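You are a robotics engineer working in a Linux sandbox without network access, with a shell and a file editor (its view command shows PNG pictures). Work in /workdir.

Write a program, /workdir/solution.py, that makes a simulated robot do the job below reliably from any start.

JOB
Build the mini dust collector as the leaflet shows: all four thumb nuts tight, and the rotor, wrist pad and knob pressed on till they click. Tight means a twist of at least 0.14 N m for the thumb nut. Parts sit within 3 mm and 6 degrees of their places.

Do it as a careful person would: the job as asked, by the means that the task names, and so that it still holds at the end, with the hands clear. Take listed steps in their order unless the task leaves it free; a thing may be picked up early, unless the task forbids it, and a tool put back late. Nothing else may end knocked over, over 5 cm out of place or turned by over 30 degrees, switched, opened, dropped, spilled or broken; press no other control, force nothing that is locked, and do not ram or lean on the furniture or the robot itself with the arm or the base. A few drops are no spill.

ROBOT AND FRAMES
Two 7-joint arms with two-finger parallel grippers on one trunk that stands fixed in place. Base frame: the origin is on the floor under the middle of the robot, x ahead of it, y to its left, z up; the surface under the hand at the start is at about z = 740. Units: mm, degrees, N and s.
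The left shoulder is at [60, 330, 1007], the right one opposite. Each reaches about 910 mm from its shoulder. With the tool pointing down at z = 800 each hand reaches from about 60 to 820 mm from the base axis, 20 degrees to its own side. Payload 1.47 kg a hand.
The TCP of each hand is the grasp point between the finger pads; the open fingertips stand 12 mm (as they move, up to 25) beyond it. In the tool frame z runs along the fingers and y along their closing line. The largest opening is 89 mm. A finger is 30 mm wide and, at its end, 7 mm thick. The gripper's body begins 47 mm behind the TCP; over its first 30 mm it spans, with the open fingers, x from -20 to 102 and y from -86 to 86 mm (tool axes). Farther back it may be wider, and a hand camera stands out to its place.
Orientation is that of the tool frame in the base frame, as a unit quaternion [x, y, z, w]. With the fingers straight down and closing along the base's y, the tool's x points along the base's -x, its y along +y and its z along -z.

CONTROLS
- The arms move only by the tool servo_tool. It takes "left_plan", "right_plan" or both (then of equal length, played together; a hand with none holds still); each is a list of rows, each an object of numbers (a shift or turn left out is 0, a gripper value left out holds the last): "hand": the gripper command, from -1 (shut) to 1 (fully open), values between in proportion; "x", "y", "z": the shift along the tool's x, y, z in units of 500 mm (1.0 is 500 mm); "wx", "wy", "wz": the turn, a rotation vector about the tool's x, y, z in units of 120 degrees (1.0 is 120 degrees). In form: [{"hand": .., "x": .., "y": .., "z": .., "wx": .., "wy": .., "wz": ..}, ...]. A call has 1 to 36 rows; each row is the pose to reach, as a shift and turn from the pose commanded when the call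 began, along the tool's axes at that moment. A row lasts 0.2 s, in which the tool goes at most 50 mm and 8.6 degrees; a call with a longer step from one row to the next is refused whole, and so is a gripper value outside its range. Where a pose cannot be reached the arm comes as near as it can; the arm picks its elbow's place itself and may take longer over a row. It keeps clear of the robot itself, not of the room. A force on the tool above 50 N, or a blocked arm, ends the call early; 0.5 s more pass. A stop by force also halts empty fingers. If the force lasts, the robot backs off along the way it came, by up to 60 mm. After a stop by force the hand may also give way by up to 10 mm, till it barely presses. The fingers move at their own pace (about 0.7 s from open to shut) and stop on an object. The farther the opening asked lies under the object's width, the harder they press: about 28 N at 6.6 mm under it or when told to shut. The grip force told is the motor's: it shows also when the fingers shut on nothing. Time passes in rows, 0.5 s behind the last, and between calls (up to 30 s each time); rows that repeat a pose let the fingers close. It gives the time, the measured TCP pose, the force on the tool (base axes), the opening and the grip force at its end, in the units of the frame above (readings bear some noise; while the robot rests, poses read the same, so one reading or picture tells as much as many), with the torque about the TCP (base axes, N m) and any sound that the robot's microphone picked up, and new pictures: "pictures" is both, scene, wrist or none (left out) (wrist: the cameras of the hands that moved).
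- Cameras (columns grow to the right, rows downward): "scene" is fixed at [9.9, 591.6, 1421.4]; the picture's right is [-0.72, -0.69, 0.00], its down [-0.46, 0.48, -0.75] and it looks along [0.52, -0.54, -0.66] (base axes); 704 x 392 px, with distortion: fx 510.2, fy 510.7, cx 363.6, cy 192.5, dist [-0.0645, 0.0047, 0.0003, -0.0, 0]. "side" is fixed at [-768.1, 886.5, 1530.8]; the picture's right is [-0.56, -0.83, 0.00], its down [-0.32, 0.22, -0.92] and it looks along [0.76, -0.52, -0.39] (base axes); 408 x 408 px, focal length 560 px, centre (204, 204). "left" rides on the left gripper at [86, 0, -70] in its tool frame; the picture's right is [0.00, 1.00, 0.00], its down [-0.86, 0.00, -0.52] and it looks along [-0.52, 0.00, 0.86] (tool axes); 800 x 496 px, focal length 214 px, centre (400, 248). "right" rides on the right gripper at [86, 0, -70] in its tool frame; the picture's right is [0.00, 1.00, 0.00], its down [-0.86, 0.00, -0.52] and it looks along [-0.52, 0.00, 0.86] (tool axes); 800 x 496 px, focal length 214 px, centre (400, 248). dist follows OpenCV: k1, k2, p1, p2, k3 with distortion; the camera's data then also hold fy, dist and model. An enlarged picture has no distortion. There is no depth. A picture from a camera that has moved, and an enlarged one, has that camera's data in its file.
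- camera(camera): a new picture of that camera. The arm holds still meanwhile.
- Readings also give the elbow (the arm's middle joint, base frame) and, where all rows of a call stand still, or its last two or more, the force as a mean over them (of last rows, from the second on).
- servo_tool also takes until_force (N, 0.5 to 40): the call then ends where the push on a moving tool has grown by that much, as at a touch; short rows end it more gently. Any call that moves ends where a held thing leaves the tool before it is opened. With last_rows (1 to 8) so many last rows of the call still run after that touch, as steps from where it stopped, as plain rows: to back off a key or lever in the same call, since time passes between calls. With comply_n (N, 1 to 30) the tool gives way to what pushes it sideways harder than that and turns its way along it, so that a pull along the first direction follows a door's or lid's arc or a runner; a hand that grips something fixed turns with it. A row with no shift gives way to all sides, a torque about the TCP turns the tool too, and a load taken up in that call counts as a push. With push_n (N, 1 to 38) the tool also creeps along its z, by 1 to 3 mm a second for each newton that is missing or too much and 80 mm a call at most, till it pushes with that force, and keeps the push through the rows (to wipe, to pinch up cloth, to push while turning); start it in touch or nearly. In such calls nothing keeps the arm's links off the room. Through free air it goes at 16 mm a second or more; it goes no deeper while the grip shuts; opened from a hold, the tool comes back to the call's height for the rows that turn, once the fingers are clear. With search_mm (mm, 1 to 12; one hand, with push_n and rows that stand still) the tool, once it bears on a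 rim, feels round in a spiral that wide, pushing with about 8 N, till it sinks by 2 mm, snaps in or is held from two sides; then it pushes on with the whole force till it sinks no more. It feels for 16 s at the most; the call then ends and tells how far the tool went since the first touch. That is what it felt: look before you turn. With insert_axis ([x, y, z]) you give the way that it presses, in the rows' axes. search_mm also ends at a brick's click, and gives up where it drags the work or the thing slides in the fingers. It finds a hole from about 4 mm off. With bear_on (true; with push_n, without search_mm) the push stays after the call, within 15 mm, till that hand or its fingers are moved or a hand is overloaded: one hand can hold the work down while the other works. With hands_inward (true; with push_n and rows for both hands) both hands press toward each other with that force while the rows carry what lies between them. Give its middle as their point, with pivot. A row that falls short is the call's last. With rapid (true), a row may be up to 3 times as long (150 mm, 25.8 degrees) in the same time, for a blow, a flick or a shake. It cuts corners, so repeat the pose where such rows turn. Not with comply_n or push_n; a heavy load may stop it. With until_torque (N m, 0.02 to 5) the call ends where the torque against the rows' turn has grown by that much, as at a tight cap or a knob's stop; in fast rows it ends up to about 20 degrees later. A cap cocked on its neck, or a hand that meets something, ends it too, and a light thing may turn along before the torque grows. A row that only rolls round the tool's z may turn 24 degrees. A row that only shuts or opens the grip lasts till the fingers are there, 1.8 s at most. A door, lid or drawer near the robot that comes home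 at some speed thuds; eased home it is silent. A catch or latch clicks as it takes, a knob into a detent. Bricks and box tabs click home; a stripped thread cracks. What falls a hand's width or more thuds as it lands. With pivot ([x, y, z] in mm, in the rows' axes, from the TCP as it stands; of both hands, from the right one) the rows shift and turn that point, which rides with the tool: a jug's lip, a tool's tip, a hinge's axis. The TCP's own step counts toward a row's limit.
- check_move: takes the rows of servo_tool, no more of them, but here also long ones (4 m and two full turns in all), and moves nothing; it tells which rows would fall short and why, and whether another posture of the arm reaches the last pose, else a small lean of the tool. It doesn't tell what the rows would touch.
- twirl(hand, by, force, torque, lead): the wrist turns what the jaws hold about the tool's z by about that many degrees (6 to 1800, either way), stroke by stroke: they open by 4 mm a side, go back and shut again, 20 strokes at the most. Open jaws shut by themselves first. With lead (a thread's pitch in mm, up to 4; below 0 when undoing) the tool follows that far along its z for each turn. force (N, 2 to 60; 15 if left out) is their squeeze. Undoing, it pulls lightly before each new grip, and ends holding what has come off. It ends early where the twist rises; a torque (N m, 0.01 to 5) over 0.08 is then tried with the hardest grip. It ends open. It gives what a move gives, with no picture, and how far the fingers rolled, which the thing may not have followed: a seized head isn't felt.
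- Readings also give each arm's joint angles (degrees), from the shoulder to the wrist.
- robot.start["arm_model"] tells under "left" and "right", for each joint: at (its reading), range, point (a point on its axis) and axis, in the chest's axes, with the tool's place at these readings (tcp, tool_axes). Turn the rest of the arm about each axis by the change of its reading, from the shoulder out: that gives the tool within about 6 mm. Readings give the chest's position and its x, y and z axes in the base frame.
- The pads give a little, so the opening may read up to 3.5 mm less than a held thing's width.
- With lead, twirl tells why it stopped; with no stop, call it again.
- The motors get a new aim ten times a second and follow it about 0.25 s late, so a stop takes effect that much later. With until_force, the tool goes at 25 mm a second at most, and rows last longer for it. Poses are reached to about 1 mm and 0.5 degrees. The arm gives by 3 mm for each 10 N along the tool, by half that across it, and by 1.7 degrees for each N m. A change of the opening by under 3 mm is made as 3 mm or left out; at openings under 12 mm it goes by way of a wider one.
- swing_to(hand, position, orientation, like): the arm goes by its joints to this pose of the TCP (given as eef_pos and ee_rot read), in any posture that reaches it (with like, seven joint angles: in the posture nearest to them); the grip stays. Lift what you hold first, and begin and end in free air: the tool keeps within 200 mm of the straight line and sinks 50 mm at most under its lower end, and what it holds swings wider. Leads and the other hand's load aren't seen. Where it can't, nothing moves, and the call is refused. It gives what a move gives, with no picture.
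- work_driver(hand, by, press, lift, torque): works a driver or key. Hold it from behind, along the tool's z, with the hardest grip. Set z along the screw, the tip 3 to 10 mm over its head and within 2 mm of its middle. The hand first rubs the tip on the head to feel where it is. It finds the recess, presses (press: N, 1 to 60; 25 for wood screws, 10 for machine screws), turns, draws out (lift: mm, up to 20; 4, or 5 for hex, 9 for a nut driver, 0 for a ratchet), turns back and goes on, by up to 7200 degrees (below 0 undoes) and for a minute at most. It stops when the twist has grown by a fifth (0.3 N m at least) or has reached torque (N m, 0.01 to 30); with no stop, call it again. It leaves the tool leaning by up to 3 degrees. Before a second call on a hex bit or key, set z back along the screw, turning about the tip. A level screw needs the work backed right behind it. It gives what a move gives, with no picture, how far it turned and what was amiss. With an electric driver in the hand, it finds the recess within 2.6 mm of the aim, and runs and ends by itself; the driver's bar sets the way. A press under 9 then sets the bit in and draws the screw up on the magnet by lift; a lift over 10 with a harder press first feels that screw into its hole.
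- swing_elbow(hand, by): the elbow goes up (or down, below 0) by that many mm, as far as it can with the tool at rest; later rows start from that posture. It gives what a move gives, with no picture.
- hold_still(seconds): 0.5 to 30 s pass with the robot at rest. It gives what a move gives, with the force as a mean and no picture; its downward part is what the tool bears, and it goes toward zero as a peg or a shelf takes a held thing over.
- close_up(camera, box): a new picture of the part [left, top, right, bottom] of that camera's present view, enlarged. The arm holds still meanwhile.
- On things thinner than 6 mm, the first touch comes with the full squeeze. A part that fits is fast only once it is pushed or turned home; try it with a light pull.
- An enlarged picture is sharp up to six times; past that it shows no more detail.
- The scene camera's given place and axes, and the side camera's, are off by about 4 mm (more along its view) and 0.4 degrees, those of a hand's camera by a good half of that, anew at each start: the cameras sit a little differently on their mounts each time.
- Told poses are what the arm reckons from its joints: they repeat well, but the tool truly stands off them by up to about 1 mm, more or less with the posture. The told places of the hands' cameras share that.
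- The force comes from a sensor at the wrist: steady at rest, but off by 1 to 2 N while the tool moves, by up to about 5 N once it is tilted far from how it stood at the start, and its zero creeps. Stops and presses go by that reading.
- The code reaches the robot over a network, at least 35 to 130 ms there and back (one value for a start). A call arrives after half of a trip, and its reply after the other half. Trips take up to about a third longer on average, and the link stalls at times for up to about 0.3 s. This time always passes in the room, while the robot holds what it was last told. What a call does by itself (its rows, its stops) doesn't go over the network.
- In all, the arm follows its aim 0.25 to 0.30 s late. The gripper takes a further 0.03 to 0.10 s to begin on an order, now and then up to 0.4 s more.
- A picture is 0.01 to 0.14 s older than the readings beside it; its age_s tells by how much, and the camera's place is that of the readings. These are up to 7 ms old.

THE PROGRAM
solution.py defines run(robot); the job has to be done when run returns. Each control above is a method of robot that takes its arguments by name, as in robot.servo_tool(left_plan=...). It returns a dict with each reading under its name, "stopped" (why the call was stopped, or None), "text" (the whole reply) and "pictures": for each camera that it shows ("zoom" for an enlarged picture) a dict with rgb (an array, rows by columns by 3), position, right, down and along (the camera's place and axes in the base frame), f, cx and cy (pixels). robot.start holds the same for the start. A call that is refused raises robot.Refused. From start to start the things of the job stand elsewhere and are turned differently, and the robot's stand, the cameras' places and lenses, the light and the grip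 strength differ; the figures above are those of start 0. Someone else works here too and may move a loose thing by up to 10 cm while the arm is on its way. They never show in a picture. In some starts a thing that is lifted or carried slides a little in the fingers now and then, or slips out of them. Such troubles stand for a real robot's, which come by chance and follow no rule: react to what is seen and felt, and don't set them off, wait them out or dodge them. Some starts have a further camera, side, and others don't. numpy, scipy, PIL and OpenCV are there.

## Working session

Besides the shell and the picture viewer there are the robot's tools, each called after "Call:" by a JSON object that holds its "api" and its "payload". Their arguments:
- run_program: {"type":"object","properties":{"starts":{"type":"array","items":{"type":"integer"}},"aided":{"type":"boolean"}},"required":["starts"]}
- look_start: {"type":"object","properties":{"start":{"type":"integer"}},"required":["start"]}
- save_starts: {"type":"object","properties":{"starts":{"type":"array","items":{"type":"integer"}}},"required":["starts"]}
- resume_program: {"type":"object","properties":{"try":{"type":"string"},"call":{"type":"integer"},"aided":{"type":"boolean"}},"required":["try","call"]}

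Start 0 reads:
time_s: 0.0
left_eef_pos: [414.0, 389.3, 1030.7]
left_ee_rot: [0.0, 1.0, 0.001, 0.001]
left_contact_force: [0.0, 0.0, 0.0]
left_ft_torque: [0.0, 0.0, 0.0]
left_finger_gap: 88.8
left_grip_force: 0.1
left_joint angles: [-51.1, -29.0, 33.7, 128.7, 16.0, 76.5, 155.3]
left_elbow: [16.9, 230.8, 1284.0]
right_eef_pos: [384.1, -75.5, 1056.1]
right_ee_rot: [0.0, 1.0, 0.0, 0.0]
right_contact_force: [0.0, 0.0, 0.0]
right_ft_torque: [0.0, 0.0, 0.0]
right_finger_gap: 88.8
right_grip_force: 0.0
right_joint angles: [43.8, -13.1, -5.0, 116.0, -1.2, 77.0, -140.9]
right_elbow: [51.8, -344.0, 1304.2]
chest position: [0.0, -0.1, 1006.9]
chest axes: [[1.0, 0.0, 0.0], [0.0, 1.0, 0.0], [0.0, 0.0, 1.0]]
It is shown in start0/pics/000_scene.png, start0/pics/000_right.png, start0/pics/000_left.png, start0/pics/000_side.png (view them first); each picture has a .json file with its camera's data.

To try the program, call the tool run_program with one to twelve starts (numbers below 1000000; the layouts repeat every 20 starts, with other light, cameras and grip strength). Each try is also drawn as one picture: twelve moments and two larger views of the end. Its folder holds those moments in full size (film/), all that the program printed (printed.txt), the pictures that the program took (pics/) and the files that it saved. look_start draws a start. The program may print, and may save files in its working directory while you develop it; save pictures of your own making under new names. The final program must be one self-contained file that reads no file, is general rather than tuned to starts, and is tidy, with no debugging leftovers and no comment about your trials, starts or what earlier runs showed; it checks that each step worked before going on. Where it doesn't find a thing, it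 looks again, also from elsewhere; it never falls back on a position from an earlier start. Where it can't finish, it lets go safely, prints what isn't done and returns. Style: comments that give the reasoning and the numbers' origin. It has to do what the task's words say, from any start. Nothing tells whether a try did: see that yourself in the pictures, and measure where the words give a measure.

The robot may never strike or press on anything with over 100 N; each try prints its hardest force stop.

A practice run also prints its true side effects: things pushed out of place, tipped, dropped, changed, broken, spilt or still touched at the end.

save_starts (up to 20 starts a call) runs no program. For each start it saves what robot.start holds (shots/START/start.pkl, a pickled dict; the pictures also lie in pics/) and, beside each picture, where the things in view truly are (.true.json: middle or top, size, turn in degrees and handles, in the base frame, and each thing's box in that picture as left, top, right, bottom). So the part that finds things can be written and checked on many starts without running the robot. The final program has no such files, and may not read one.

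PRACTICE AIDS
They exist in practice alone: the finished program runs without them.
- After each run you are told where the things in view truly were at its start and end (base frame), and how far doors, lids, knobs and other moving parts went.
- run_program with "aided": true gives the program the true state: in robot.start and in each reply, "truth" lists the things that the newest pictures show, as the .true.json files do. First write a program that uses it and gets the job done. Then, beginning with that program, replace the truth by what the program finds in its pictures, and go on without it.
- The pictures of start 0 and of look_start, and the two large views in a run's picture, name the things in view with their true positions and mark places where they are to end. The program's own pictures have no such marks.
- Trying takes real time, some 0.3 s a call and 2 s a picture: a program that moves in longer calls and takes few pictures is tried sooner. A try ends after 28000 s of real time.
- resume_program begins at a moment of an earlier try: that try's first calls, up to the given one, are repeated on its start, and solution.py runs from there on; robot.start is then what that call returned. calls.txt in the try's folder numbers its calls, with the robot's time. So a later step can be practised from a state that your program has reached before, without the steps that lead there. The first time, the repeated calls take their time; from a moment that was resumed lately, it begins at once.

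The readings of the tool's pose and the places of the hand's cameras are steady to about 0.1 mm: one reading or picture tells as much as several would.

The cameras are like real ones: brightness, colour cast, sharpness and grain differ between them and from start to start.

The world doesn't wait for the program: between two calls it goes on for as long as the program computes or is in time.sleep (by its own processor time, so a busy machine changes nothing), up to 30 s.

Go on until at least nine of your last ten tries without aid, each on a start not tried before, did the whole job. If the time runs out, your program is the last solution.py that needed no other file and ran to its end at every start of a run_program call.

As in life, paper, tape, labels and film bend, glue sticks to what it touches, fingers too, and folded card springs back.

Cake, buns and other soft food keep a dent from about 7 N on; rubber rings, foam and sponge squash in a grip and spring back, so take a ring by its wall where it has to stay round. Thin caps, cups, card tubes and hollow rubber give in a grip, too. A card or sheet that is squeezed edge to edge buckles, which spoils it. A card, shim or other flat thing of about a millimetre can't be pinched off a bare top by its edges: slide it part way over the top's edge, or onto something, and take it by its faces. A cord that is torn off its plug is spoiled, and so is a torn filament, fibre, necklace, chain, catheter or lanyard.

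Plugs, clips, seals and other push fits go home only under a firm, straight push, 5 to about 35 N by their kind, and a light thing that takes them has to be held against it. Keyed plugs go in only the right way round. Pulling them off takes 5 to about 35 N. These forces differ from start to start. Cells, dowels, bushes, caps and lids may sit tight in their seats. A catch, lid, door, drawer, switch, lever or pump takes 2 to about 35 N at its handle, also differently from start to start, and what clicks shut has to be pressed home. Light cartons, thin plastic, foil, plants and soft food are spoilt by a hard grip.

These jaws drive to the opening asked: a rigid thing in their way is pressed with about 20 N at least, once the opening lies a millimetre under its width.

```bash
cd /workdir; ls -laR . | head -50; cat start0/pics/*.json; nproc; free -g
```

```text
.:
total 16
drwxr-xr-x  4 agent agent 4096 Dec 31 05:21 .
drwxr-xr-x 22 root  root  4096 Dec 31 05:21 ..
drwxr-xr-x  2 agent agent 4096 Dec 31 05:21 pics
drwxr-xr-x  3 agent agent 4096 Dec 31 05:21 start0

./pics:
total 8
drwxr-xr-x 2 agent agent 4096 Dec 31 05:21 .
drwxr-xr-x 4 agent agent 4096 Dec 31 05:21 ..

./start0:
total 12
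drwxr-xr-x 3 agent agent 4096 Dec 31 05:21 .
drwxr-xr-x 4 agent agent 4096 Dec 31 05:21 ..
drwxr-xr-x 2 agent agent 4096 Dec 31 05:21 pics

./start0/pics:
total 1656
drwxr-xr-x 2 agent agent   4096 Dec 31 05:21 .
drwxr-xr-x 3 agent agent   4096 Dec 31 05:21 ..
-rw-r--r-- 1 agent agent    193 Jan  1  1970 000_left.json
-rw-r--r-- 1 agent agent 519902 Jan  1  1970 000_left.png
-rw-r--r-- 1 agent agent    189 Jan  1  1970 000_right.json
-rw-r--r-- 1 agent agent 509096 Jan  1  1970 000_right.png
-rw-r--r-- 1 agent agent    269 Jan  1  1970 000_scene.json
-rw-r--r-- 1 agent agent 380721 Jan  1  1970 000_scene.png
-rw-r--r-- 1 agent agent    197 Jan  1  1970 000_side.json
-rw-r--r-- 1 agent agent 255898 Jan  1  1970 000_side.png
{"position": [328.7, 389.7, 1101.2], "right": [0.0005, 1.0, 0.0012], "down": [0.8552, -0.0011, 0.5184], "along": [0.5184, 0.0007, -0.8552], "f": 213.7, "cx": 400.0, "cy": 248.0, "age_s": 0.027}{"position": [298.6, -75.4, 1126.9], "right": [0.0, 1.0, 0.0006], "down": [0.8554, -0.0003, 0.5181], "along": [0.5181, 0.0005, -0.8554], "f": 213.7, "cx": 400.0, "cy": 248.0, "age_s": 0.03}{"position": [9.9, 591.6, 1421.4], "right": [-0.7227, -0.6912, 0.0], "down": [-0.4554, 0.4761, -0.7523], "along": [0.52, -0.5437, -0.6588], "f": 510.2, "cx": 363.6, "cy": 192.5, "fy": 510.7, "dist": [-0.0645, 0.0047, 0.0003, -0.0, 0], "model": "radial", "age_s": 0.047}{"position": [-768.1, 886.5, 1530.8], "right": [-0.5637, -0.826, 0.0], "down": [-0.3239, 0.2211, -0.9199], "along": [0.7598, -0.5186, -0.3922], "f": 560.5, "cx": 204.0, "cy": 204.0, "age_s": 0.028}2
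               total        used        free      shared  buff/cache   available
Mem:               3           0           3           0           0           3
Swap:              0           0           0
```

View /workdir/start0/pics/000_scene.png

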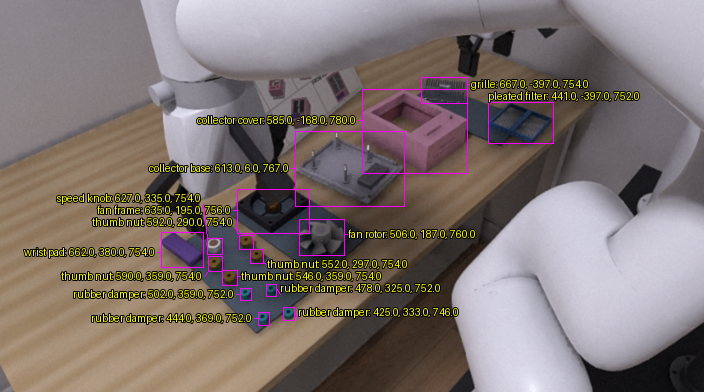

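View /workdir/start0/pics/000_right.png

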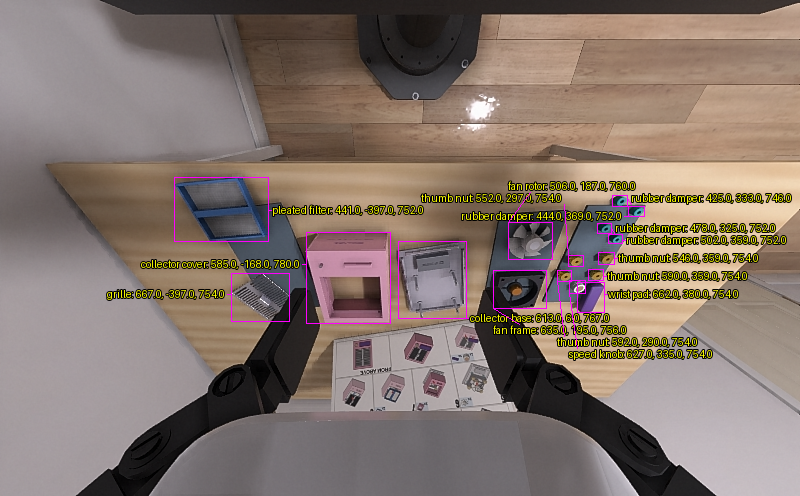

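View /workdir/start0/pics/000_left.png

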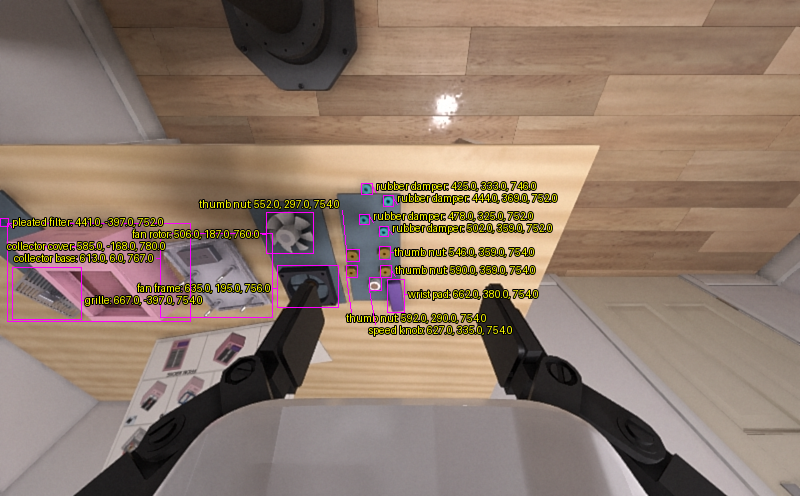

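View /workdir/start0/pics/000_side.png

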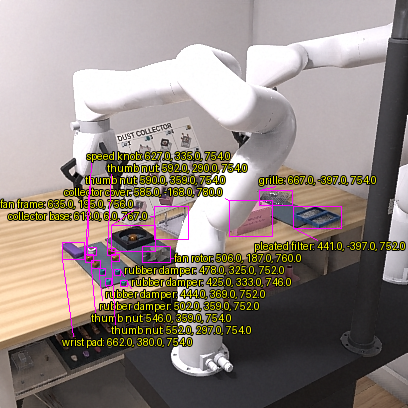

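Call:
{"api": "save_starts", "payload": {"starts": [0,1,2,3,4,5,6,7,8,9,10,11,12,13,14,15,16,17,18,19]}}

```text
shots/0: start.pkl, pics/000_scene.true.json, pics/000_right.true.json, pics/000_left.true.json, pics/000_side.true.json
shots/1: start.pkl, pics/000_scene.true.json, pics/000_right.true.json, pics/000_left.true.json, pics/000_side.true.json
shots/2: start.pkl, pics/000_scene.true.json, pics/000_right.true.json, pics/000_left.true.json, pics/000_side.true.json
shots/3: start.pkl, pics/000_scene.true.json, pics/000_right.true.json, pics/000_left.true.json, pics/000_side.true.json
shots/4: start.pkl, pics/000_scene.true.json, pics/000_right.true.json, pics/000_left.true.json, pics/000_side.true.json
shots/5: start.pkl, pics/000_scene.true.json, pics/000_right.true.json, pics/000_left.true.json, pics/000_side.true.json
shots/6: start.pkl, pics/000_scene.true.json, pics/000_right.true.json, pics/000_left.true.json, pics/000_side.true.json
shots/7: start.pkl, pics/000_scene.true.json, pics/000_right.true.json, pics/000_left.true.json, pics/000_side.true.json
shots/8: start.pkl, pics/000_scene.true.json, pics/000_right.true.json, pics/000_left.true.json, pics/000_side.true.json
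shots/9: start.pkl, pics/000_scene.true.json, pics/000_right.true.json, pics/000_left.true.json, pics/000_side.true.json
shots/10: start.pkl, pics/000_scene.true.json, pics/000_right.true.json, pics/000_left.true.json, pics/000_side.true.json
shots/11: start.pkl, pics/000_scene.true.json, pics/000_right.true.json, pics/000_left.true.json, pics/000_side.true.json
shots/12: start.pkl, pics/000_scene.true.json, pics/000_right.true.json, pics/000_left.true.json, pics/000_side.true.json
shots/13: start.pkl, pics/000_scene.true.json, pics/000_right.true.json, pics/000_left.true.json, pics/000_side.true.json
shots/14: start.pkl, pics/000_scene.true.json, pics/000_right.true.json, pics/000_left.true.json, pics/000_side.true.json
shots/15: start.pkl, pics/000_scene.true.json, pics/000_right.true.json, pics/000_left.true.json, pics/000_side.true.json
shots/16: start.pkl, pics/000_scene.true.json, pics/000_right.true.json, pics/000_left.true.json, pics/000_side.true.json
shots/17: start.pkl, pics/000_scene.true.json, pics/000_right.true.json, pics/000_left.true.json, pics/000_side.true.json
shots/18: start.pkl, pics/000_scene.true.json, pics/000_right.true.json, pics/000_left.true.json, pics/000_side.true.json
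shots/19: start.pkl, pics/000_scene.true.json, pics/000_right.true.json, pics/000_left.true.json, pics/000_side.true.json
```

Call:
{"api": "look_start", "payload": {"start": 1}}

```text
time_s: 0.0
left_eef_pos: [442.2, 473.9, 1089.3]
left_ee_rot: [-0.002, 1.0, 0.0, -0.001]
left_contact_force: [0.0, 0.0, 0.0]
left_ft_torque: [0.0, 0.0, 0.0]
left_finger_gap: 88.8
left_grip_force: 0.1
left_joint angles: [-55.3, -15.7, 29.5, 110.8, 7.7, 83.1, 152.6]
left_elbow: [61.1, 286.1, 1301.0]
right_eef_pos: [461.0, -41.4, 991.3]
right_ee_rot: [0.0, 1.0, 0.001, 0.0]
right_contact_force: [0.0, 0.0, 0.0]
right_ft_torque: [0.0, 0.0, 0.0]
right_finger_gap: 88.8
right_grip_force: 0.1
right_joint angles: [26.8, 3.8, 9.1, 108.5, -0.6, 67.7, -143.8]
right_elbow: [120.1, -289.9, 1296.0]
chest position: [-0.1, -0.0, 1007.3]
chest axes: [[1.0, 0.0004, 0.0], [-0.0004, 1.0, 0.0], [0.0, 0.0, 1.0]]
pictures: runs/002_start1/pics/000_scene.png, runs/002_start1/pics/000_right.png, runs/002_start1/pics/000_left.png, runs/002_start1/pics/000_side.png
```

```bash
cd /workdir; ls shots/0 shots/0/pics; cat shots/0/pics/000_right.true.json; python3 -c "
import pickle
d=pickle.load(open('shots/0/start.pkl','rb'))
for k,v in d.items():
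    if k!='pictures': print(k,repr(v))
for k,v in d['pictures'].items(): print(k,{a:(b if a!='rgb' else b.shape) for a,b in v.items()})
import cv2,scipy,numpy,sys;print(cv2.__version__,scipy.__version__,numpy.__version__,sys.version)
"; pip list 2>/dev/null
```

```text
shots/0:
pics
start.pkl

shots/0/pics:
000_left.json
000_left.png
000_left.true.json
000_right.json
000_right.png
000_right.true.json
000_scene.json
000_scene.png
000_scene.true.json
000_side.json
000_side.png
000_side.true.json
{"time_s": 0.0, "things": [{"name": "collector base", "centre": [613.0, 6.0, 767.0], "size": [140.0, 185.0, 54.0], "yaw": -80.0, "tilt": 0, "foot_top_z": [740.0, 794.0], "box": [398, 241, 466, 318]}, {"name": "rubber damper", "centre": [444.0, 369.0, 752.0], "size": [16.0, 16.0, 12.0], "yaw": 126.0, "tilt": 0, "foot_top_z": [746.0, 758.0], "box": [628, 206, 644, 216]}, {"name": "rubber damper", "centre": [478.0, 325.0, 752.0], "size": [16.0, 16.0, 12.0], "yaw": 125.0, "tilt": 0, "foot_top_z": [746.0, 758.0], "box": [597, 223, 611, 233]}, {"name": "rubber damper", "centre": [502.0, 359.0, 752.0], "size": [16.0, 16.0, 12.0], "yaw": -90.0, "tilt": 0, "foot_top_z": [746.0, 758.0], "box": [608, 234, 622, 243]}, {"name": "rubber damper", "centre": [425.0, 333.0, 746.0], "size": [16.0, 16.0, 12.0], "yaw": 169.0, "tilt": 0, "foot_top_z": [740.0, 752.0], "box": [612, 195, 627, 206]}, {"name": "fan frame", "centre": [635.0, 195.0, 756.0], "size": [98.0, 98.0, 20.0], "yaw": -87.0, "tilt": 0, "foot_top_z": [746.0, 766.0], "box": [493, 270, 546, 308]}, {"name": "collector cover", "centre": [585.0, -168.0, 780.0], "size": [140.0, 185.0, 80.0], "yaw": -90.0, "tilt": 0, "foot_top_z": [740.0, 820.0], "box": [306, 232, 390, 323]}, {"name": "pleated filter", "centre": [441.0, -397.0, 752.0], "size":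 [112.0, 112.0, 13.0], "yaw": 5.0, "tilt": 0, "foot_top_z": [746.0, 759.0], "box": [174, 177, 268, 241]}, {"name": "grille", "centre": [667.0, -397.0, 754.0], "size": [112.0, 112.0, 16.0], "yaw": 122.0, "tilt": 0, "foot_top_z": [746.0, 762.0], "box": [231, 273, 289, 321]}, {"name": "thumb nut", "centre": [546.0, 359.0, 754.0], "size": [22.0, 22.0, 16.0], "yaw": -90.0, "tilt": 0, "foot_top_z": [746.0, 762.0], "box": [598, 252, 614, 264]}, {"name": "thumb nut", "centre": [552.0, 297.0, 754.0], "size": [22.0, 22.0, 16.0], "yaw": 31.0, "tilt": 0, "foot_top_z": [746.0, 762.0], "box": [568, 255, 583, 266]}, {"name": "thumb nut", "centre": [590.0, 359.0, 754.0], "size": [22.0, 22.0, 16.0], "yaw": -90.0, "tilt": 0, "foot_top_z": [746.0, 762.0], "box": [588, 269, 603, 280]}, {"name": "thumb nut", "centre": [592.0, 290.0, 754.0], "size": [22.0, 22.0, 16.0], "yaw": -90.0, "tilt": 0, "foot_top_z": [746.0, 762.0], "box": [557, 270, 571, 281]}, {"name": "fan rotor", "centre": [506.0, 187.0, 760.0], "size": [80.0, 79.0, 28.0], "yaw": -87.0, "tilt": 0, "foot_top_z": [746.0, 774.0], "box": [508, 222, 552, 259]}, {"name": "wrist pad", "centre": [662.0, 380.0, 754.0], "size": [84.0, 30.0, 17.0], "yaw": -174.0, "tilt": 0, "foot_top_z": [746.0, 763.0], "box": [577, 282, 604, 312]}, {"name": "speed knob", "centre": [627.0, 335.0, 754.0], "size": [24.0, 24.0, 16.0], "yaw": -90.0, "tilt": 0, "foot_top_z": [746.0, 762.0], "box": [569, 280, 585, 293]}]}stopped None
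text 'time_s: 0.0\nleft_eef_pos: [414.0, 389.3, 1030.7]\nleft_ee_rot: [0.0, 1.0, 0.001, 0.001]\nleft_contact_force: [0.0, 0.0, 0.0]\nleft_ft_torque: [0.0, 0.0, 0.0]\nleft_finger_gap: 88.8\nleft_grip_force: 0.1\nleft_joint angles: [-51.1, -29.0, 33.7, 128.7, 16.0, 76.5, 155.3]\nleft_elbow: [16.9, 230.8, 1284.0]\nright_eef_pos: [384.1, -75.5, 1056.1]\nright_ee_rot: [0.0, 1.0, 0.0, 0.0]\nright_contact_force: [0.0, 0.0, 0.0]\nright_ft_torque: [0.0, 0.0, 0.0]\nright_finger_gap: 88.8\nright_grip_force: 0.0\nright_joint angles: [43.8, -13.1, -5.0, 116.0, -1.2, 77.0, -140.9]\nright_elbow: [51.8, -344.0, 1304.2]\nchest position: [0.0, -0.1, 1006.9]\nchest axes: [[1.0, 0.0, 0.0], [0.0, 1.0, 0.0], [0.0, 0.0, 1.0]]'
time_s 0.0
left_eef_pos [414.0, 389.3, 1030.7]
left_ee_rot [0.0, 1.0, 0.001, 0.001]
left_contact_force [0.0, 0.0, 0.0]
left_ft_torque [0.0, 0.0, 0.0]
left_finger_gap 88.8
left_grip_force 0.1
left_joint angles [-51.1, -29.0, 33.7, 128.7, 16.0, 76.5, 155.3]
left_elbow [16.9, 230.8, 1284.0]
right_eef_pos [384.1, -75.5, 1056.1]
right_ee_rot [0.0, 1.0, 0.0, 0.0]
right_contact_force [0.0, 0.0, 0.0]
right_ft_torque [0.0, 0.0, 0.0]
right_finger_gap 88.8
right_grip_force 0.0
right_joint angles [43.8, -13.1, -5.0, 116.0, -1.2, 77.0, -140.9]
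right_elbow [51.8, -344.0, 1304.2]
chest position [0.0, -0.1, 1006.9]
chest axes [[1.0, 0.0, 0.0], [0.0, 1.0, 0.0], [0.0, 0.0, 1.0]]
arm_model {'left': {'at': [-51.08, -29.03, 33.7, 128.72, 16.03, 76.5, 155.34], 'range': [[-175.0, 175.0], [-116.0, 118.0], [-175.0, 175.0], [-3.0, 181.0], [-175.0, 175.0], [-95.0, 178.0], [-175.0, 175.0]], 'point': [[60.0, 330.0, 0.0], [60.0, 330.0, 0.0], [-29.3, 219.4, 256.2], [17.3, 230.8, 277.4], [344.8, 357.5, 270.4], [344.8, 357.5, 270.4], [414.0, 389.3, 173.5]], 'axis': [[0.0, 0.0, -1.0], [-0.778, 0.6283, 0.0], [0.3049, 0.3775, -0.8744], [-0.3425, 0.9001, 0.2692], [-0.8841, -0.4057, 0.232], [-0.417, 0.9089, 0.0006], [-0.0011, -0.0012, 1.0]], 'slides': [False, False, False, False, False, False, False], 'tcp': [414.1, 389.5, 23.7], 'tool_axes': [[-1.0, 0.0002, -0.0011], [0.0002, 1.0, 0.0012], [0.0011, 0.0012, -1.0]]}, 'right': {'at': [43.79, -13.12, -5.03, 116.04, -1.17, 77.0, -140.86], 'range': [[-175.0, 175.0], [-116.0, 118.0], [-175.0, 175.0], [-3.0, 181.0], [-175.0, 175.0], [-95.0, 178.0], [-175.0, 175.0]], 'point': [[60.0, -330.0, 0.0], [60.0, -330.0, 0.0], [12.0, -376.0, 285.4], [51.9, -344.1, 297.2], [325.3, -123.6, 295.9], [325.3, -123.6, 295.9], [384.2, -75.6, 198.9]], 'axis': [[0.0, 0.0, 1.0], [-0.692, 0.7219, 0.0], [-0.1639, -0.1571, 0.9739], [-0.6277, 0.7782, 0.0199], [0.7557, 0.6152, -0.2245], [-0.6313, 0.7755, 0.0001], [0.0003, 0.0004, -1.0]], 'slides': [False, False, False, False, False, False, False], 'tcp': [384.3, -75.6, 49.1], 'tool_axes': [[-1.0, -0.0002, -0.0003], [-0.0002, 1.0, 0.0004], [0.0003, 0.0004, -1.0]]}}
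scene {'position': array([   9.9,  591.6, 1421.4]), 'right': array([-0.7227, -0.6912,  0.    ]), 'down': array([-0.4554,  0.4761, -0.7523]), 'along': array([ 0.52  , -0.5437, -0.6588]), 'f': 510.2, 'cx': 363.6, 'cy': 192.5, 'fy': 510.7, 'dist': array([-0.0645,  0.0047,  0.0003, -0.    ,  0.    ]), 'model': 'radial', 'age_s': 0.047, 'rgb': (392, 704, 3)}
right {'position': array([ 298.6,  -75.4, 1126.9]), 'right': array([0.e+00, 1.e+00, 6.e-04]), 'down': array([ 8.554e-01, -3.000e-04,  5.181e-01]), 'along': array([ 5.181e-01,  5.000e-04, -8.554e-01]), 'f': 213.7, 'cx': 400.0, 'cy': 248.0, 'age_s': 0.03, 'rgb': (496, 800, 3)}
left {'position': array([ 328.7,  389.7, 1101.2]), 'right': array([5.0e-04, 1.0e+00, 1.2e-03]), 'down': array([ 0.8552, -0.0011,  0.5184]), 'along': array([ 5.184e-01,  7.000e-04, -8.552e-01]), 'f': 213.7, 'cx': 400.0, 'cy': 248.0, 'age_s': 0.027, 'rgb': (496, 800, 3)}
side {'position': array([-768.1,  886.5, 1530.8]), 'right': array([-0.5637, -0.826 ,  0.    ]), 'down': array([-0.3239,  0.2211, -0.9199]), 'along': array([ 0.7598, -0.5186, -0.3922]), 'f': 560.5, 'cx': 204.0, 'cy': 204.0, 'age_s': 0.028, 'rgb': (408, 408, 3)}
4.12.0 1.16.1 2.3.5 3.13.15 (main, Aug  5 2026, 12:25:43) [GCC 15.3.0]
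```

View /workdir/runs/002_start1/pics/000_scene.png

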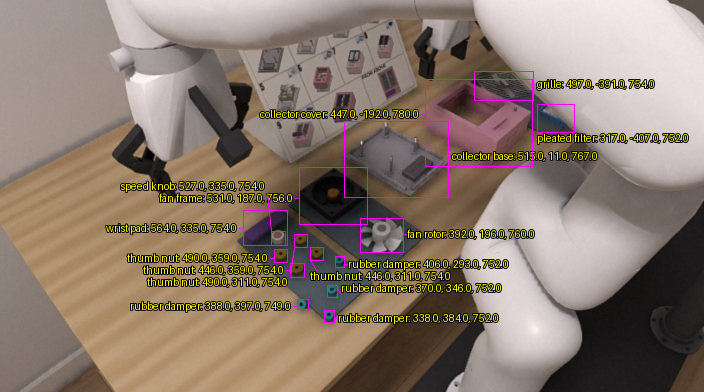

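View /workdir/runs/002_start1/pics/000_right.png

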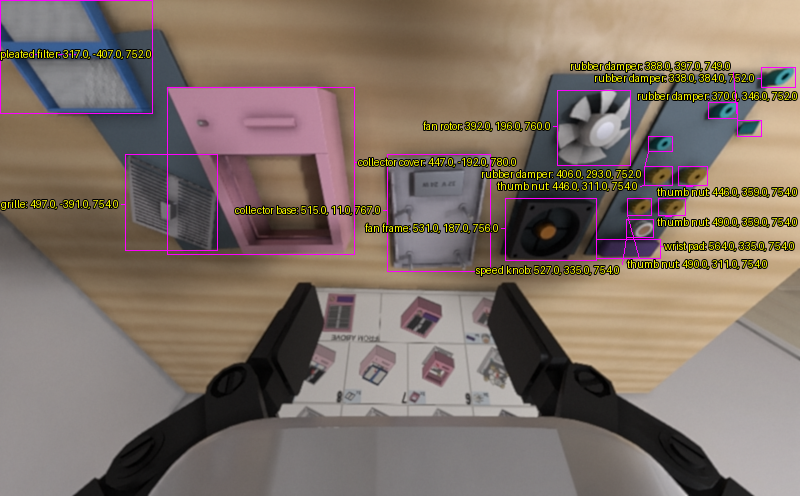

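```bash
cd /workdir; mkdir -p tools; cat > tools/tab.py <<'E'
import json,pickle,glob,sys
for s in map(int,sys.argv[1:]):
    d=pickle.load(open(f'shots/{s}/start.pkl','rb'))
    th={}
    for f in glob.glob(f'shots/{s}/pics/*.true.json'):
        for t in json.load(open(f))['things']:
            th[(t['name'],tuple(t['centre']))]=t
    print('==',s,list(d['pictures']),d['left_eef_pos'],d['right_eef_pos'],d['chest position'],d['chest axes'][0], d['arm_model']['left']['point'][0],len(th))
    for k in sorted(th):
        t=th[k]; print('   ',t['name'],t['centre'],t['size'],t['yaw'],t['tilt'],t['foot_top_z'],{a:b for a,b in t.items() if a not in('name','centre','size','yaw','tilt','foot_top_z','box')} or '')
E
python3 tools/tab.py $(seq 0 19) > /tmp/tab.txt; grep == /tmp/tab.txt; for n in "collector base" "collector cover" "fan frame" "fan rotor" grille "pleated filter" "speed knob" "wrist pad"; do grep "$n" /tmp/tab.txt | sed 's/\.0//g'; done
```

```text
== 0 ['scene', 'right', 'left', 'side'] [414.0, 389.3, 1030.7] [384.1, -75.5, 1056.1] [0.0, -0.1, 1006.9] [1.0, 0.0, 0.0] [60.0, 330.0, 0.0] 16
== 1 ['scene', 'right', 'left', 'side'] [442.2, 473.9, 1089.3] [461.0, -41.4, 991.3] [-0.1, -0.0, 1007.3] [1.0, 0.0004, 0.0] [60.0, 330.0, 0.0] 16
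== 2 ['scene', 'right', 'left', 'side'] [367.6, 134.0, 1080.8] [442.3, -135.4, 1006.4] [0.2, -0.0, 1007.0] [1.0, 0.0, 0.0] [60.0, 330.0, 0.0] 16
== 3 ['scene', 'right', 'left', 'side'] [498.8, 307.5, 1022.5] [448.8, -114.1, 1033.9] [0.1, 0.0, 1006.9] [1.0, 0.0, 0.0] [60.0, 330.0, 0.0] 16
== 4 ['scene', 'right', 'left', 'side'] [438.5, 305.5, 1051.4] [440.7, -139.9, 1045.9] [0.1, 0.2, 1007.1] [1.0, 0.0004, 0.0] [60.0, 330.0, 0.0] 16
== 5 ['scene', 'right', 'left', 'side'] [426.7, 321.3, 1019.3] [447.5, -115.8, 1033.1] [0.1, -0.1, 1006.8] [1.0, 0.0, 0.0] [60.0, 330.0, 0.0] 16
== 6 ['scene', 'right', 'left', 'side'] [424.2, 184.8, 1074.4] [447.2, -117.9, 1043.8] [0.0, -0.2, 1007.0] [1.0, 0.0, 0.0] [60.0, 330.0, 0.0] 16
== 7 ['scene', 'right', 'left', 'side'] [417.6, 201.1, 1070.9] [457.2, -73.9, 1041.3] [0.0, 0.0, 1007.0] [1.0, 0.0004, 0.0] [60.0, 330.0, 0.0] 16
== 8 ['scene', 'right', 'left', 'side'] [388.2, 251.0, 1089.4] [382.1, -85.4, 1060.9] [0.1, -0.1, 1006.9] [1.0, 0.0, 0.0] [60.0, 330.0, 0.0] 16
== 9 ['scene', 'right', 'left', 'side'] [462.9, 266.5, 1025.2] [388.2, -50.1, 1087.9] [0.0, -0.0, 1006.8] [1.0, 0.0, 0.0] [60.0, 330.0, 0.0] 16
== 10 ['scene', 'right', 'left', 'side'] [429.6, 172.5, 1050.0] [425.0, -184.1, 1081.3] [-0.2, 0.0, 1007.1] [1.0, 0.0004, 0.0] [60.0, 330.0, 0.0] 16
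== 11 ['scene', 'right', 'left', 'side'] [490.7, 361.8, 1043.2] [387.7, -54.1, 1050.9] [-0.0, -0.1, 1006.9] [1.0, 0.0004, 0.0] [60.0, 330.0, 0.0] 16
== 12 ['scene', 'right', 'left', 'side'] [404.5, 225.1, 1053.3] [440.9, -140.2, 1058.0] [-0.1, 0.1, 1006.9] [1.0, 0.0004, 0.0] [60.0, 330.0, 0.0] 16
== 13 ['scene', 'right', 'left', 'side'] [467.7, 438.1, 1036.5] [453.4, -89.0, 1020.4] [0.1, 0.3, 1006.9] [1.0, 0.0004, 0.0] [60.0, 330.0, 0.0] 16
== 14 ['scene', 'right', 'left', 'side'] [484.3, 441.6, 1030.2] [454.1, -88.9, 985.4] [0.0, -0.0, 1007.0] [1.0, 0.0004, 0.0] [60.0, 330.0, 0.0] 16
== 15 ['scene', 'right', 'left', 'side'] [399.7, 233.6, 1077.1] [361.5, -151.3, 1088.0] [0.1, -0.0, 1007.2] [1.0, 0.0004, 0.0] [60.0, 330.0, 0.0] 16
== 16 ['scene', 'right', 'left', 'side'] [504.9, 174.6, 982.7] [424.1, -185.2, 1016.9] [-0.0, -0.0, 1007.0] [1.0, 0.0004, 0.0] [60.0, 330.0, 0.0] 16
== 17 ['scene', 'right', 'left', 'side'] [457.8, 245.0, 995.6] [453.7, -95.8, 1010.4] [0.0, -0.0, 1006.8] [1.0, 0.0, 0.0] [60.0, 330.0, 0.0] 16
== 18 ['scene', 'right', 'left', 'side'] [419.6, 356.5, 1064.5] [462.7, 8.6, 1008.4] [0.0, -0.2, 1007.1] [1.0, 0.0004, 0.0] [60.0, 330.0, 0.0] 16
== 19 ['scene', 'right', 'left', 'side'] [425.0, 183.3, 1047.4] [423.0, -187.6, 1017.3] [-0.1, 0.0, 1006.8] [1.0, 0.0004, 0.0] [60.0, 330.0, 0.0] 16
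    collector base [613, 6, 767] [140, 185, 54] -80 0 [740, 794] 
    collector base [515, 11, 767] [140, 185, 54] -88 0 [740, 794] 
    collector base [642, -138, 767] [140, 185, 54] -92 0 [740, 794] 
    collector base [597, -134, 767] [140, 185, 54] -93 0 [740, 794] 
    collector base [545, -100, 767] [140, 185, 54] -93 0 [740, 794] 
    collector base [542, -45, 767] [140, 185, 54] -88 0 [740, 794] 
    collector base [643, -140, 767] [140, 185, 54] -94 0 [740, 794] 
    collector base [551, -109, 767] [140, 185, 54] -89 0 [740, 794] 
    collector base [633, -85, 767] [140, 185, 54] -98 0 [740, 794] 
    collector base [626, -25, 767] [140, 185, 54] -90 0 [740, 794] 
    collector base [656, -156, 767] [140, 185, 54] -93 0 [740, 794] 
    collector base [530, -33, 767] [140, 185, 54] -87 0 [740, 794] 
    collector base [619, -90, 767] [140, 185, 54] -91 0 [740, 794] 
    collector base [665, 26, 767] [140, 185, 54] -88 0 [740, 794] 
    collector base [551, -53, 767] [140, 185, 54] -86 0 [740, 794] 
    collector base [549, -130, 767] [140, 185, 54] -87 0 [740, 794] 
    collector base [649, -152, 767] [140, 185, 54] -94 0 [740, 794] 
    collector base [722, -30, 767] [140, 185, 54] -92 0 [740, 794] 
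    collector base [553, 6, 767] [140, 185, 54] -93 0 [740, 794] 
    collector base [507, -143, 767] [140, 185, 54] -99 0 [740, 794] 
    collector cover [585, -168, 780] [140, 185, 80] -90 0 [740, 820] 
    collector cover [447, -192, 780] [140, 185, 80] -90 0 [740, 820] 
    collector cover [560, -316, 780] [140, 185, 80] -98 0 [740, 820] 
    collector cover [602, -304, 780] [140, 185, 80] 89 0 [740, 820] 
    collector cover [481, -283, 780] [140, 185, 80] -90 0 [740, 820] 
    collector cover [527, -220, 780] [140, 185, 80] -88 0 [740, 820] 
    collector cover [624, -322, 780] [140, 185, 80] -83 0 [740, 820] 
    collector cover [509, -276, 780] [140, 185, 80] -83 0 [740, 820] 
    collector cover [577, -267, 780] [140, 185, 80] -86 0 [740, 820] 
    collector cover [541, -210, 780] [140, 185, 80] -89 0 [740, 820] 
    collector cover [635, -318, 780] [140, 185, 80] -90 0 [740, 820] 
    collector cover [442, -208, 780] [140, 185, 80] -80 0 [740, 820] 
    collector cover [583, -261, 780] [140, 185, 80] -95 0 [740, 820] 
    collector cover [635, -168, 780] [140, 185, 80] -90 0 [740, 820] 
    collector cover [535, -218, 780] [140, 185, 80] -90 0 [740, 820] 
    collector cover [478, -307, 780] [140, 185, 80] -89 0 [740, 820] 
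    collector cover [630, -327, 780] [140, 185, 80] -91 0 [740, 820] 
    collector cover [670, -216, 780] [140, 185, 80] -83 0 [740, 820] 
    collector cover [533, -160, 780] [140, 185, 80] -90 0 [740, 820] 
    collector cover [439, -315, 780] [140, 185, 80] -90 0 [740, 820] 
    fan frame [635, 195, 756] [98, 98, 20] -87 0 [746, 766] 
    fan frame [531, 187, 756] [98, 98, 20] 89 0 [746, 766] 
    fan frame [670, 39, 756] [98, 98, 20] -86 0 [746, 766] 
    fan frame [570, 57, 756] [98, 98, 20] -9 0 [746, 766] 
    fan frame [581, 76, 756] [98, 98, 20] -92 0 [746, 766] 
    fan frame [587, 107, 756] [98, 98, 20] 159 0 [746, 766] 
    fan frame [677, 30, 756] [98, 98, 20] 19 0 [746, 766] 
    fan frame [596, 43, 756] [98, 98, 20] -82 0 [746, 766] 
    fan frame [642, 94, 756] [98, 98, 20] 121 0 [746, 766] 
    fan frame [642, 134, 756] [98, 98, 20] -2 0 [746, 766] 
    fan frame [628, 4, 756] [98, 98, 20] -89 0 [746, 766] 
    fan frame [521, 143, 756] [98, 98, 20] -90 0 [746, 766] 
    fan frame [610, 129, 756] [98, 98, 20] 92 0 [746, 766] 
    fan frame [683, 189, 756] [98, 98, 20] -88 0 [746, 766] 
    fan frame [579, 117, 756] [98, 98, 20] -86 0 [746, 766] 
    fan frame [586, 32, 756] [98, 98, 20] -88 0 [746, 766] 
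    fan frame [644, 18, 756] [98, 98, 20] -88 0 [746, 766] 
    fan frame [722, 130, 756] [98, 98, 20] -90 0 [746, 766] 
    fan frame [596, 156, 756] [98, 98, 20] 104 0 [746, 766] 
    fan frame [522, 30, 756] [98, 98, 20] -90 0 [746, 766] 
    fan rotor [506, 187, 760] [80, 79, 28] -87 0 [746, 774] 
    fan rotor [392, 196, 760] [80, 79, 28] -90 0 [746, 774] 
    fan rotor [541, 31, 760] [80, 79, 28] -86 0 [746, 774] 
    fan rotor [456, 41, 760] [80, 79, 28] -93 0 [746, 774] 
    fan rotor [452, 81, 760] [80, 79, 28] -92 0 [746, 774] 
    fan rotor [432, 122, 760] [80, 79, 28] -88 0 [746, 774] 
    fan rotor [556, 36, 760] [80, 79, 28] -91 0 [746, 774] 
    fan rotor [434, 66, 760] [80, 79, 28] -85 0 [746, 774] 
    fan rotor [493, 80, 760] [80, 79, 28] -90 0 [746, 774] 
    fan rotor [501, 130, 760] [80, 79, 28] -89 0 [746, 774] 
    fan rotor [499, 1, 760] [80, 79, 28] -89 0 [746, 774] 
    fan rotor [392, 142, 760] [80, 79, 28] -90 0 [746, 774] 
    fan rotor [493, 80, 760] [80, 79, 28] -90 0 [746, 774] 
    fan rotor [554, 184, 760] [80, 79, 28] -88 0 [746, 774] 
    fan rotor [450, 108, 760] [80, 79, 28] -86 0 [746, 774] 
    fan rotor [456, 29, 760] [80, 79, 28] -88 0 [746, 774] 
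    fan rotor [515, 14, 760] [80, 79, 28] -88 0 [746, 774] 
    fan rotor [593, 130, 760] [80, 79, 28] -90 0 [746, 774] 
    fan rotor [443, 180, 760] [80, 79, 28] -90 0 [746, 774] 
    fan rotor [393, 30, 760] [80, 79, 28] -90 0 [746, 774] 
    grille [667, -397, 754] [112, 112, 16] 122 0 [746, 762] 
    grille [497, -391, 754] [112, 112, 16] -119 0 [746, 762] 
    grille [690, -568, 753] [112, 112, 16] -134 4 [740, 767] 
    grille [622, -463, 754] [112, 112, 16] 102 0 [746, 762] 
    grille [635, -515, 754] [112, 112, 16] 154 0 [746, 762] 
    grille [624, -456, 754] [112, 112, 16] 153 0 [746, 762] 
    grille [713, -495, 754] [112, 112, 16] 17 0 [746, 762] 
    grille [614, -498, 754] [112, 112, 16] 125 0 [746, 762] 
    grille [606, -515, 754] [112, 112, 16] -56 4 [740, 767] 
    grille [646, -409, 754] [112, 112, 16] 20 0 [746, 762] 
    grille [724, -516, 754] [112, 112, 16] -148 0 [746, 762] 
    grille [580, -462, 754] [112, 112, 16] -139 4 [740, 768] 
    grille [615, -454, 754] [112, 112, 16] 57 0 [746, 762] 
    grille [729, -415, 754] [112, 112, 16] -170 0 [746, 762] 
    grille [625, -435, 754] [112, 112, 16] 167 0 [746, 762] 
    grille [591, -529, 754] [112, 112, 16] 159 0 [746, 762] 
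    grille [743, -564, 754] [112, 112, 16] 161 5 [740, 767] 
    grille [734, -424, 754] [112, 112, 16] 69 0 [746, 762] 
    grille [571, -365, 754] [112, 112, 16] 171 0 [746, 762] 
    grille [566, -528, 754] [112, 112, 16] 110 0 [746, 762] 
    pleated filter [441, -397, 752] [112, 112, 13] 5 0 [746, 759] 
    pleated filter [317, -407, 752] [112, 112, 13] -180 0 [746, 759] 
    pleated filter [491, -569, 752] [112, 112, 13] 57 4 [740, 764] 
    pleated filter [487, -563, 752] [112, 112, 13] 129 0 [746, 759] 
    pleated filter [411, -482, 752] [112, 112, 13] 174 0 [746, 759] 
    pleated filter [408, -456, 752] [112, 112, 13] -33 0 [746, 759] 
    pleated filter [501, -565, 752] [112, 112, 13] -71 0 [746, 759] 
    pleated filter [435, -448, 752] [112, 112, 13] -91 0 [746, 759] 
    pleated filter [446, -513, 752] [112, 112, 13] -9 5 [740, 765] 
    pleated filter [468, -451, 752] [112, 112, 13] 3 0 [746, 759] 
    pleated filter [519, -540, 752] [112, 112, 13] -100 0 [746, 759] 
    pleated filter [348, -461, 752] [112, 112, 13] 135 4 [740, 765] 
    pleated filter [438, -441, 752] [112, 112, 13] -81 5 [740, 763] 
    pleated filter [533, -402, 752] [112, 112, 13] -169 5 [740, 765] 
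    pleated filter [441, -465, 752] [112, 112, 13] -75 0 [746, 759] 
    pleated filter [422, -529, 752] [112, 112, 13] 162 0 [746, 759] 
    pleated filter [488, -567, 752] [112, 112, 13] -91 6 [740, 764] 
    pleated filter [559, -461, 752] [112, 112, 13] -14 5 [740, 765] 
    pleated filter [412, -383, 752] [112, 112, 13] -8 0 [746, 759] 
    pleated filter [353, -483, 752] [112, 112, 13] 12 0 [746, 759] 
    speed knob [627, 335, 754] [24, 24, 16] -90 0 [746, 762] 
    speed knob [527, 335, 754] [24, 24, 16] -90 0 [746, 762] 
    speed knob [677, 185, 754] [24, 24, 16] -90 0 [746, 762] 
    speed knob [574, 251, 751] [24, 24, 16] 2 17 [740, 762] 
    speed knob [580, 244, 754] [24, 24, 16] -86 0 [746, 762] 
    speed knob [577, 285, 754] [24, 24, 16] -90 0 [746, 762] 
    speed knob [677, 185, 754] [24, 24, 16] -90 0 [746, 762] 
    speed knob [403, 298, 752] [24, 24, 16] 109 20 [739, 764] 
    speed knob [634, 191, 754] [24, 24, 16] -23 0 [746, 762] 
    speed knob [634, 288, 754] [24, 24, 16] -90 0 [746, 762] 
    speed knob [677, 185, 754] [24, 24, 16] -90 0 [746, 762] 
    speed knob [524, 305, 754] [24, 24, 16] -84 0 [746, 762] 
    speed knob [612, 210, 754] [24, 24, 16] -1 0 [746, 762] 
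    speed knob [677, 335, 754] [24, 24, 16] -90 0 [746, 762] 
    speed knob [577, 285, 754] [24, 24, 16] -90 0 [746, 762] 
    speed knob [577, 185, 754] [24, 24, 16] -90 0 [746, 762] 
    speed knob [677, 185, 754] [24, 24, 16] -90 0 [746, 762] 
    speed knob [720, 347, 752] [24, 24, 16] 94 21 [740, 764] 
    speed knob [577, 335, 754] [24, 24, 16] -90 0 [746, 762] 
    speed knob [527, 185, 754] [24, 24, 16] -90 0 [746, 762] 
    wrist pad [662, 380, 754] [84, 30, 17] -174 0 [746, 763] 
    wrist pad [564, 335, 754] [84, 30, 17] -90 0 [746, 763] 
    wrist pad [714, 185, 754] [84, 30, 17] -90 0 [746, 763] 
    wrist pad [690, 219, 754] [84, 30, 17] 163 7 [740, 768] 
    wrist pad [617, 246, 754] [84, 30, 17] -86 0 [746, 763] 
    wrist pad [614, 285, 754] [84, 30, 17] -90 0 [746, 763] 
    wrist pad [714, 185, 754] [84, 30, 17] -90 0 [746, 763] 
    wrist pad [583, 271, 754] [84, 30, 17] -91 0 [746, 763] 
    wrist pad [663, 296, 753] [84, 30, 17] 179 19 [740, 766] 
    wrist pad [697, 335, 753] [84, 30, 17] -76 18 [740, 765] 
    wrist pad [714, 185, 754] [84, 30, 17] -90 0 [746, 763] 
    wrist pad [561, 309, 754] [84, 30, 17] -84 0 [746, 763] 
    wrist pad [664, 237, 754] [84, 30, 17] -92 0 [746, 763] 
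    wrist pad [713, 394, 754] [84, 30, 17] -27 10 [740, 768] 
    wrist pad [614, 285, 754] [84, 30, 17] -90 0 [746, 763] 
    wrist pad [634, 174, 754] [84, 30, 17] 81 0 [746, 763] 
    wrist pad [714, 185, 754] [84, 30, 17] -90 0 [746, 763] 
    wrist pad [777, 342, 754] [84, 30, 17] 99 8 [740, 769] 
    wrist pad [614, 335, 754] [84, 30, 17] -90 0 [746, 763] 
    wrist pad [564, 185, 754] [84, 30, 17] -90 0 [746, 763] 
```

```bash
cd /workdir; python3 - <<'E'
import json,glob
for s in range(20):
    th={}
    for f in glob.glob(f'shots/{s}/pics/*.true.json'):
        for t in json.load(open(f))['things']:
            th[(t['name'],tuple(t['centre']))]=t
    for n in('rubber damper','thumb nut'):
        print(s,n[-6:],' '.join('(%d,%d,%d t%d)'%(*t['centre'],t['tilt']) for k,t in sorted(th.items()) if k[0]==n))
E
python3 - <<'E'
import pickle,cv2,numpy as np
ims=[pickle.load(open(f'/workdir/shots/{s}/start.pkl','rb'))['pictures']['right']['rgb'] for s in range(20)]
for k in range(2):
    a=[cv2.resize(i[:400],(640,320),interpolation=cv2.INTER_AREA) for i in ims[k*10:k*10+10]]
    a+= [a[0]*0]*2
    m=np.vstack([np.hstack(a[i*3:i*3+3]) for i in range(4)])
    cv2.imwrite(f'/workdir/pics/m{k}.png',m[...,::-1])
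E
```

```text
0 damper (425,333,746 t0) (444,369,752 t0) (478,325,752 t0) (502,359,752 t0)
0 mb nut (546,359,754 t0) (552,297,754 t0) (590,359,754 t0) (592,290,754 t0)
1 damper (338,384,752 t0) (370,346,752 t0) (388,397,749 t39) (406,293,752 t0)
1 mb nut (446,311,754 t0) (446,359,754 t0) (490,311,754 t0) (490,359,754 t0)
2 damper (502,189,752 t0) (550,246,749 t34) (552,161,752 t0) (552,209,752 t0)
2 mb nut (596,161,754 t0) (596,209,754 t0) (640,161,754 t0) (640,209,754 t0)
3 damper (432,248,747 t90) (440,144,752 t0) (454,178,752 t0) (481,250,746 t0)
3 mb nut (546,161,754 t0) (546,209,754 t0) (590,161,754 t0) (590,209,754 t0)
4 damper (410,207,752 t0) (416,257,752 t0) (453,279,752 t0) (495,302,749 t26)
4 mb nut (497,263,754 t0) (500,215,754 t0) (541,266,754 t0) (542,187,754 t0)
5 damper (377,348,746 t0) (444,260,752 t0) (457,347,749 t28) (544,349,746 t0)
5 mb nut (496,261,754 t0) (496,309,754 t0) (540,261,754 t0) (540,309,754 t0)
6 damper (475,248,746 t0) (476,146,746 t0) (554,234,752 t0) (567,124,749 t33)
6 mb nut (596,161,754 t0) (596,209,754 t0) (640,161,754 t0) (640,209,754 t0)
7 damper (435,243,752 t0) (438,171,749 t27) (450,284,752 t0) (541,172,746 t0)
7 mb nut (496,211,754 t0) (496,259,754 t0) (540,211,754 t0) (540,259,754 t0)
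8 damper (425,216,747 t90) (428,299,747 t90) (470,228,752 t0) (481,185,752 t0)
8 mb nut (522,171,749 t8) (546,259,754 t0) (590,211,754 t0) (590,259,754 t0)
9 damper (477,291,752 t0) (479,350,749 t29) (496,255,752 t0) (633,338,752 t0)
9 mb nut (552,312,754 t0) (553,264,754 t0) (596,312,754 t0) (597,264,754 t0)
10 damper (466,134,746 t0) (476,236,746 t0) (561,158,752 t0) (676,146,752 t0)
10 mb nut (596,161,754 t0) (596,209,754 t0) (640,161,754 t0) (640,209,754 t0)
11 damper (315,317,747 t90) (378,350,749 t30) (385,247,752 t0) (432,345,752 t0)
11 mb nut (432,254,754 t0) (441,320,754 t0) (485,325,754 t0) (495,260,754 t0)
12 damper (407,207,746 t0) (446,179,747 t90) (480,294,752 t0) (547,310,747 t90)
12 mb nut (527,194,754 t0) (547,266,754 t0) (569,229,754 t0) (591,264,754 t0)
13 damper (492,328,752 t0) (493,284,752 t0) (503,387,752 t0) (714,333,752 t0)
13 mb nut (594,300,754 t0) (596,346,754 t0) (640,311,754 t0) (640,386,754 t0)
14 damper (397,254,752 t0) (406,354,747 t90) (435,231,752 t0) (575,321,752 t0)
14 mb nut (480,269,754 t0) (500,356,751 t90) (540,261,754 t0) (540,309,754 t0)
15 damper (397,139,752 t0) (408,192,752 t0) (415,235,752 t0) (452,209,752 t0)
15 mb nut (496,161,754 t0) (496,209,754 t0) (538,146,754 t0) (540,209,754 t0)
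16 damper (455,135,746 t0) (512,208,752 t0) (552,161,752 t0) (587,120,746 t0)
16 mb nut (596,161,754 t0) (596,209,754 t0) (640,161,754 t0) (640,209,754 t0)
17 damper (539,241,752 t0) (573,262,752 t0) (593,217,747 t90) (608,310,752 t0)
17 mb nut (646,261,754 t0) (646,309,754 t0) (682,315,754 t0) (690,261,754 t0)
18 damper (392,289,752 t0) (430,268,747 t90) (462,399,746 t0) (537,271,746 t0)
18 mb nut (496,311,754 t0) (496,359,754 t0) (540,311,754 t0) (540,359,754 t0)
19 damper (320,180,747 t90) (328,147,749 t31) (359,256,747 t90) (475,123,749 t27)
19 mb nut (446,161,754 t0) (446,209,754 t0) (490,161,754 t0) (490,209,754 t0)
```

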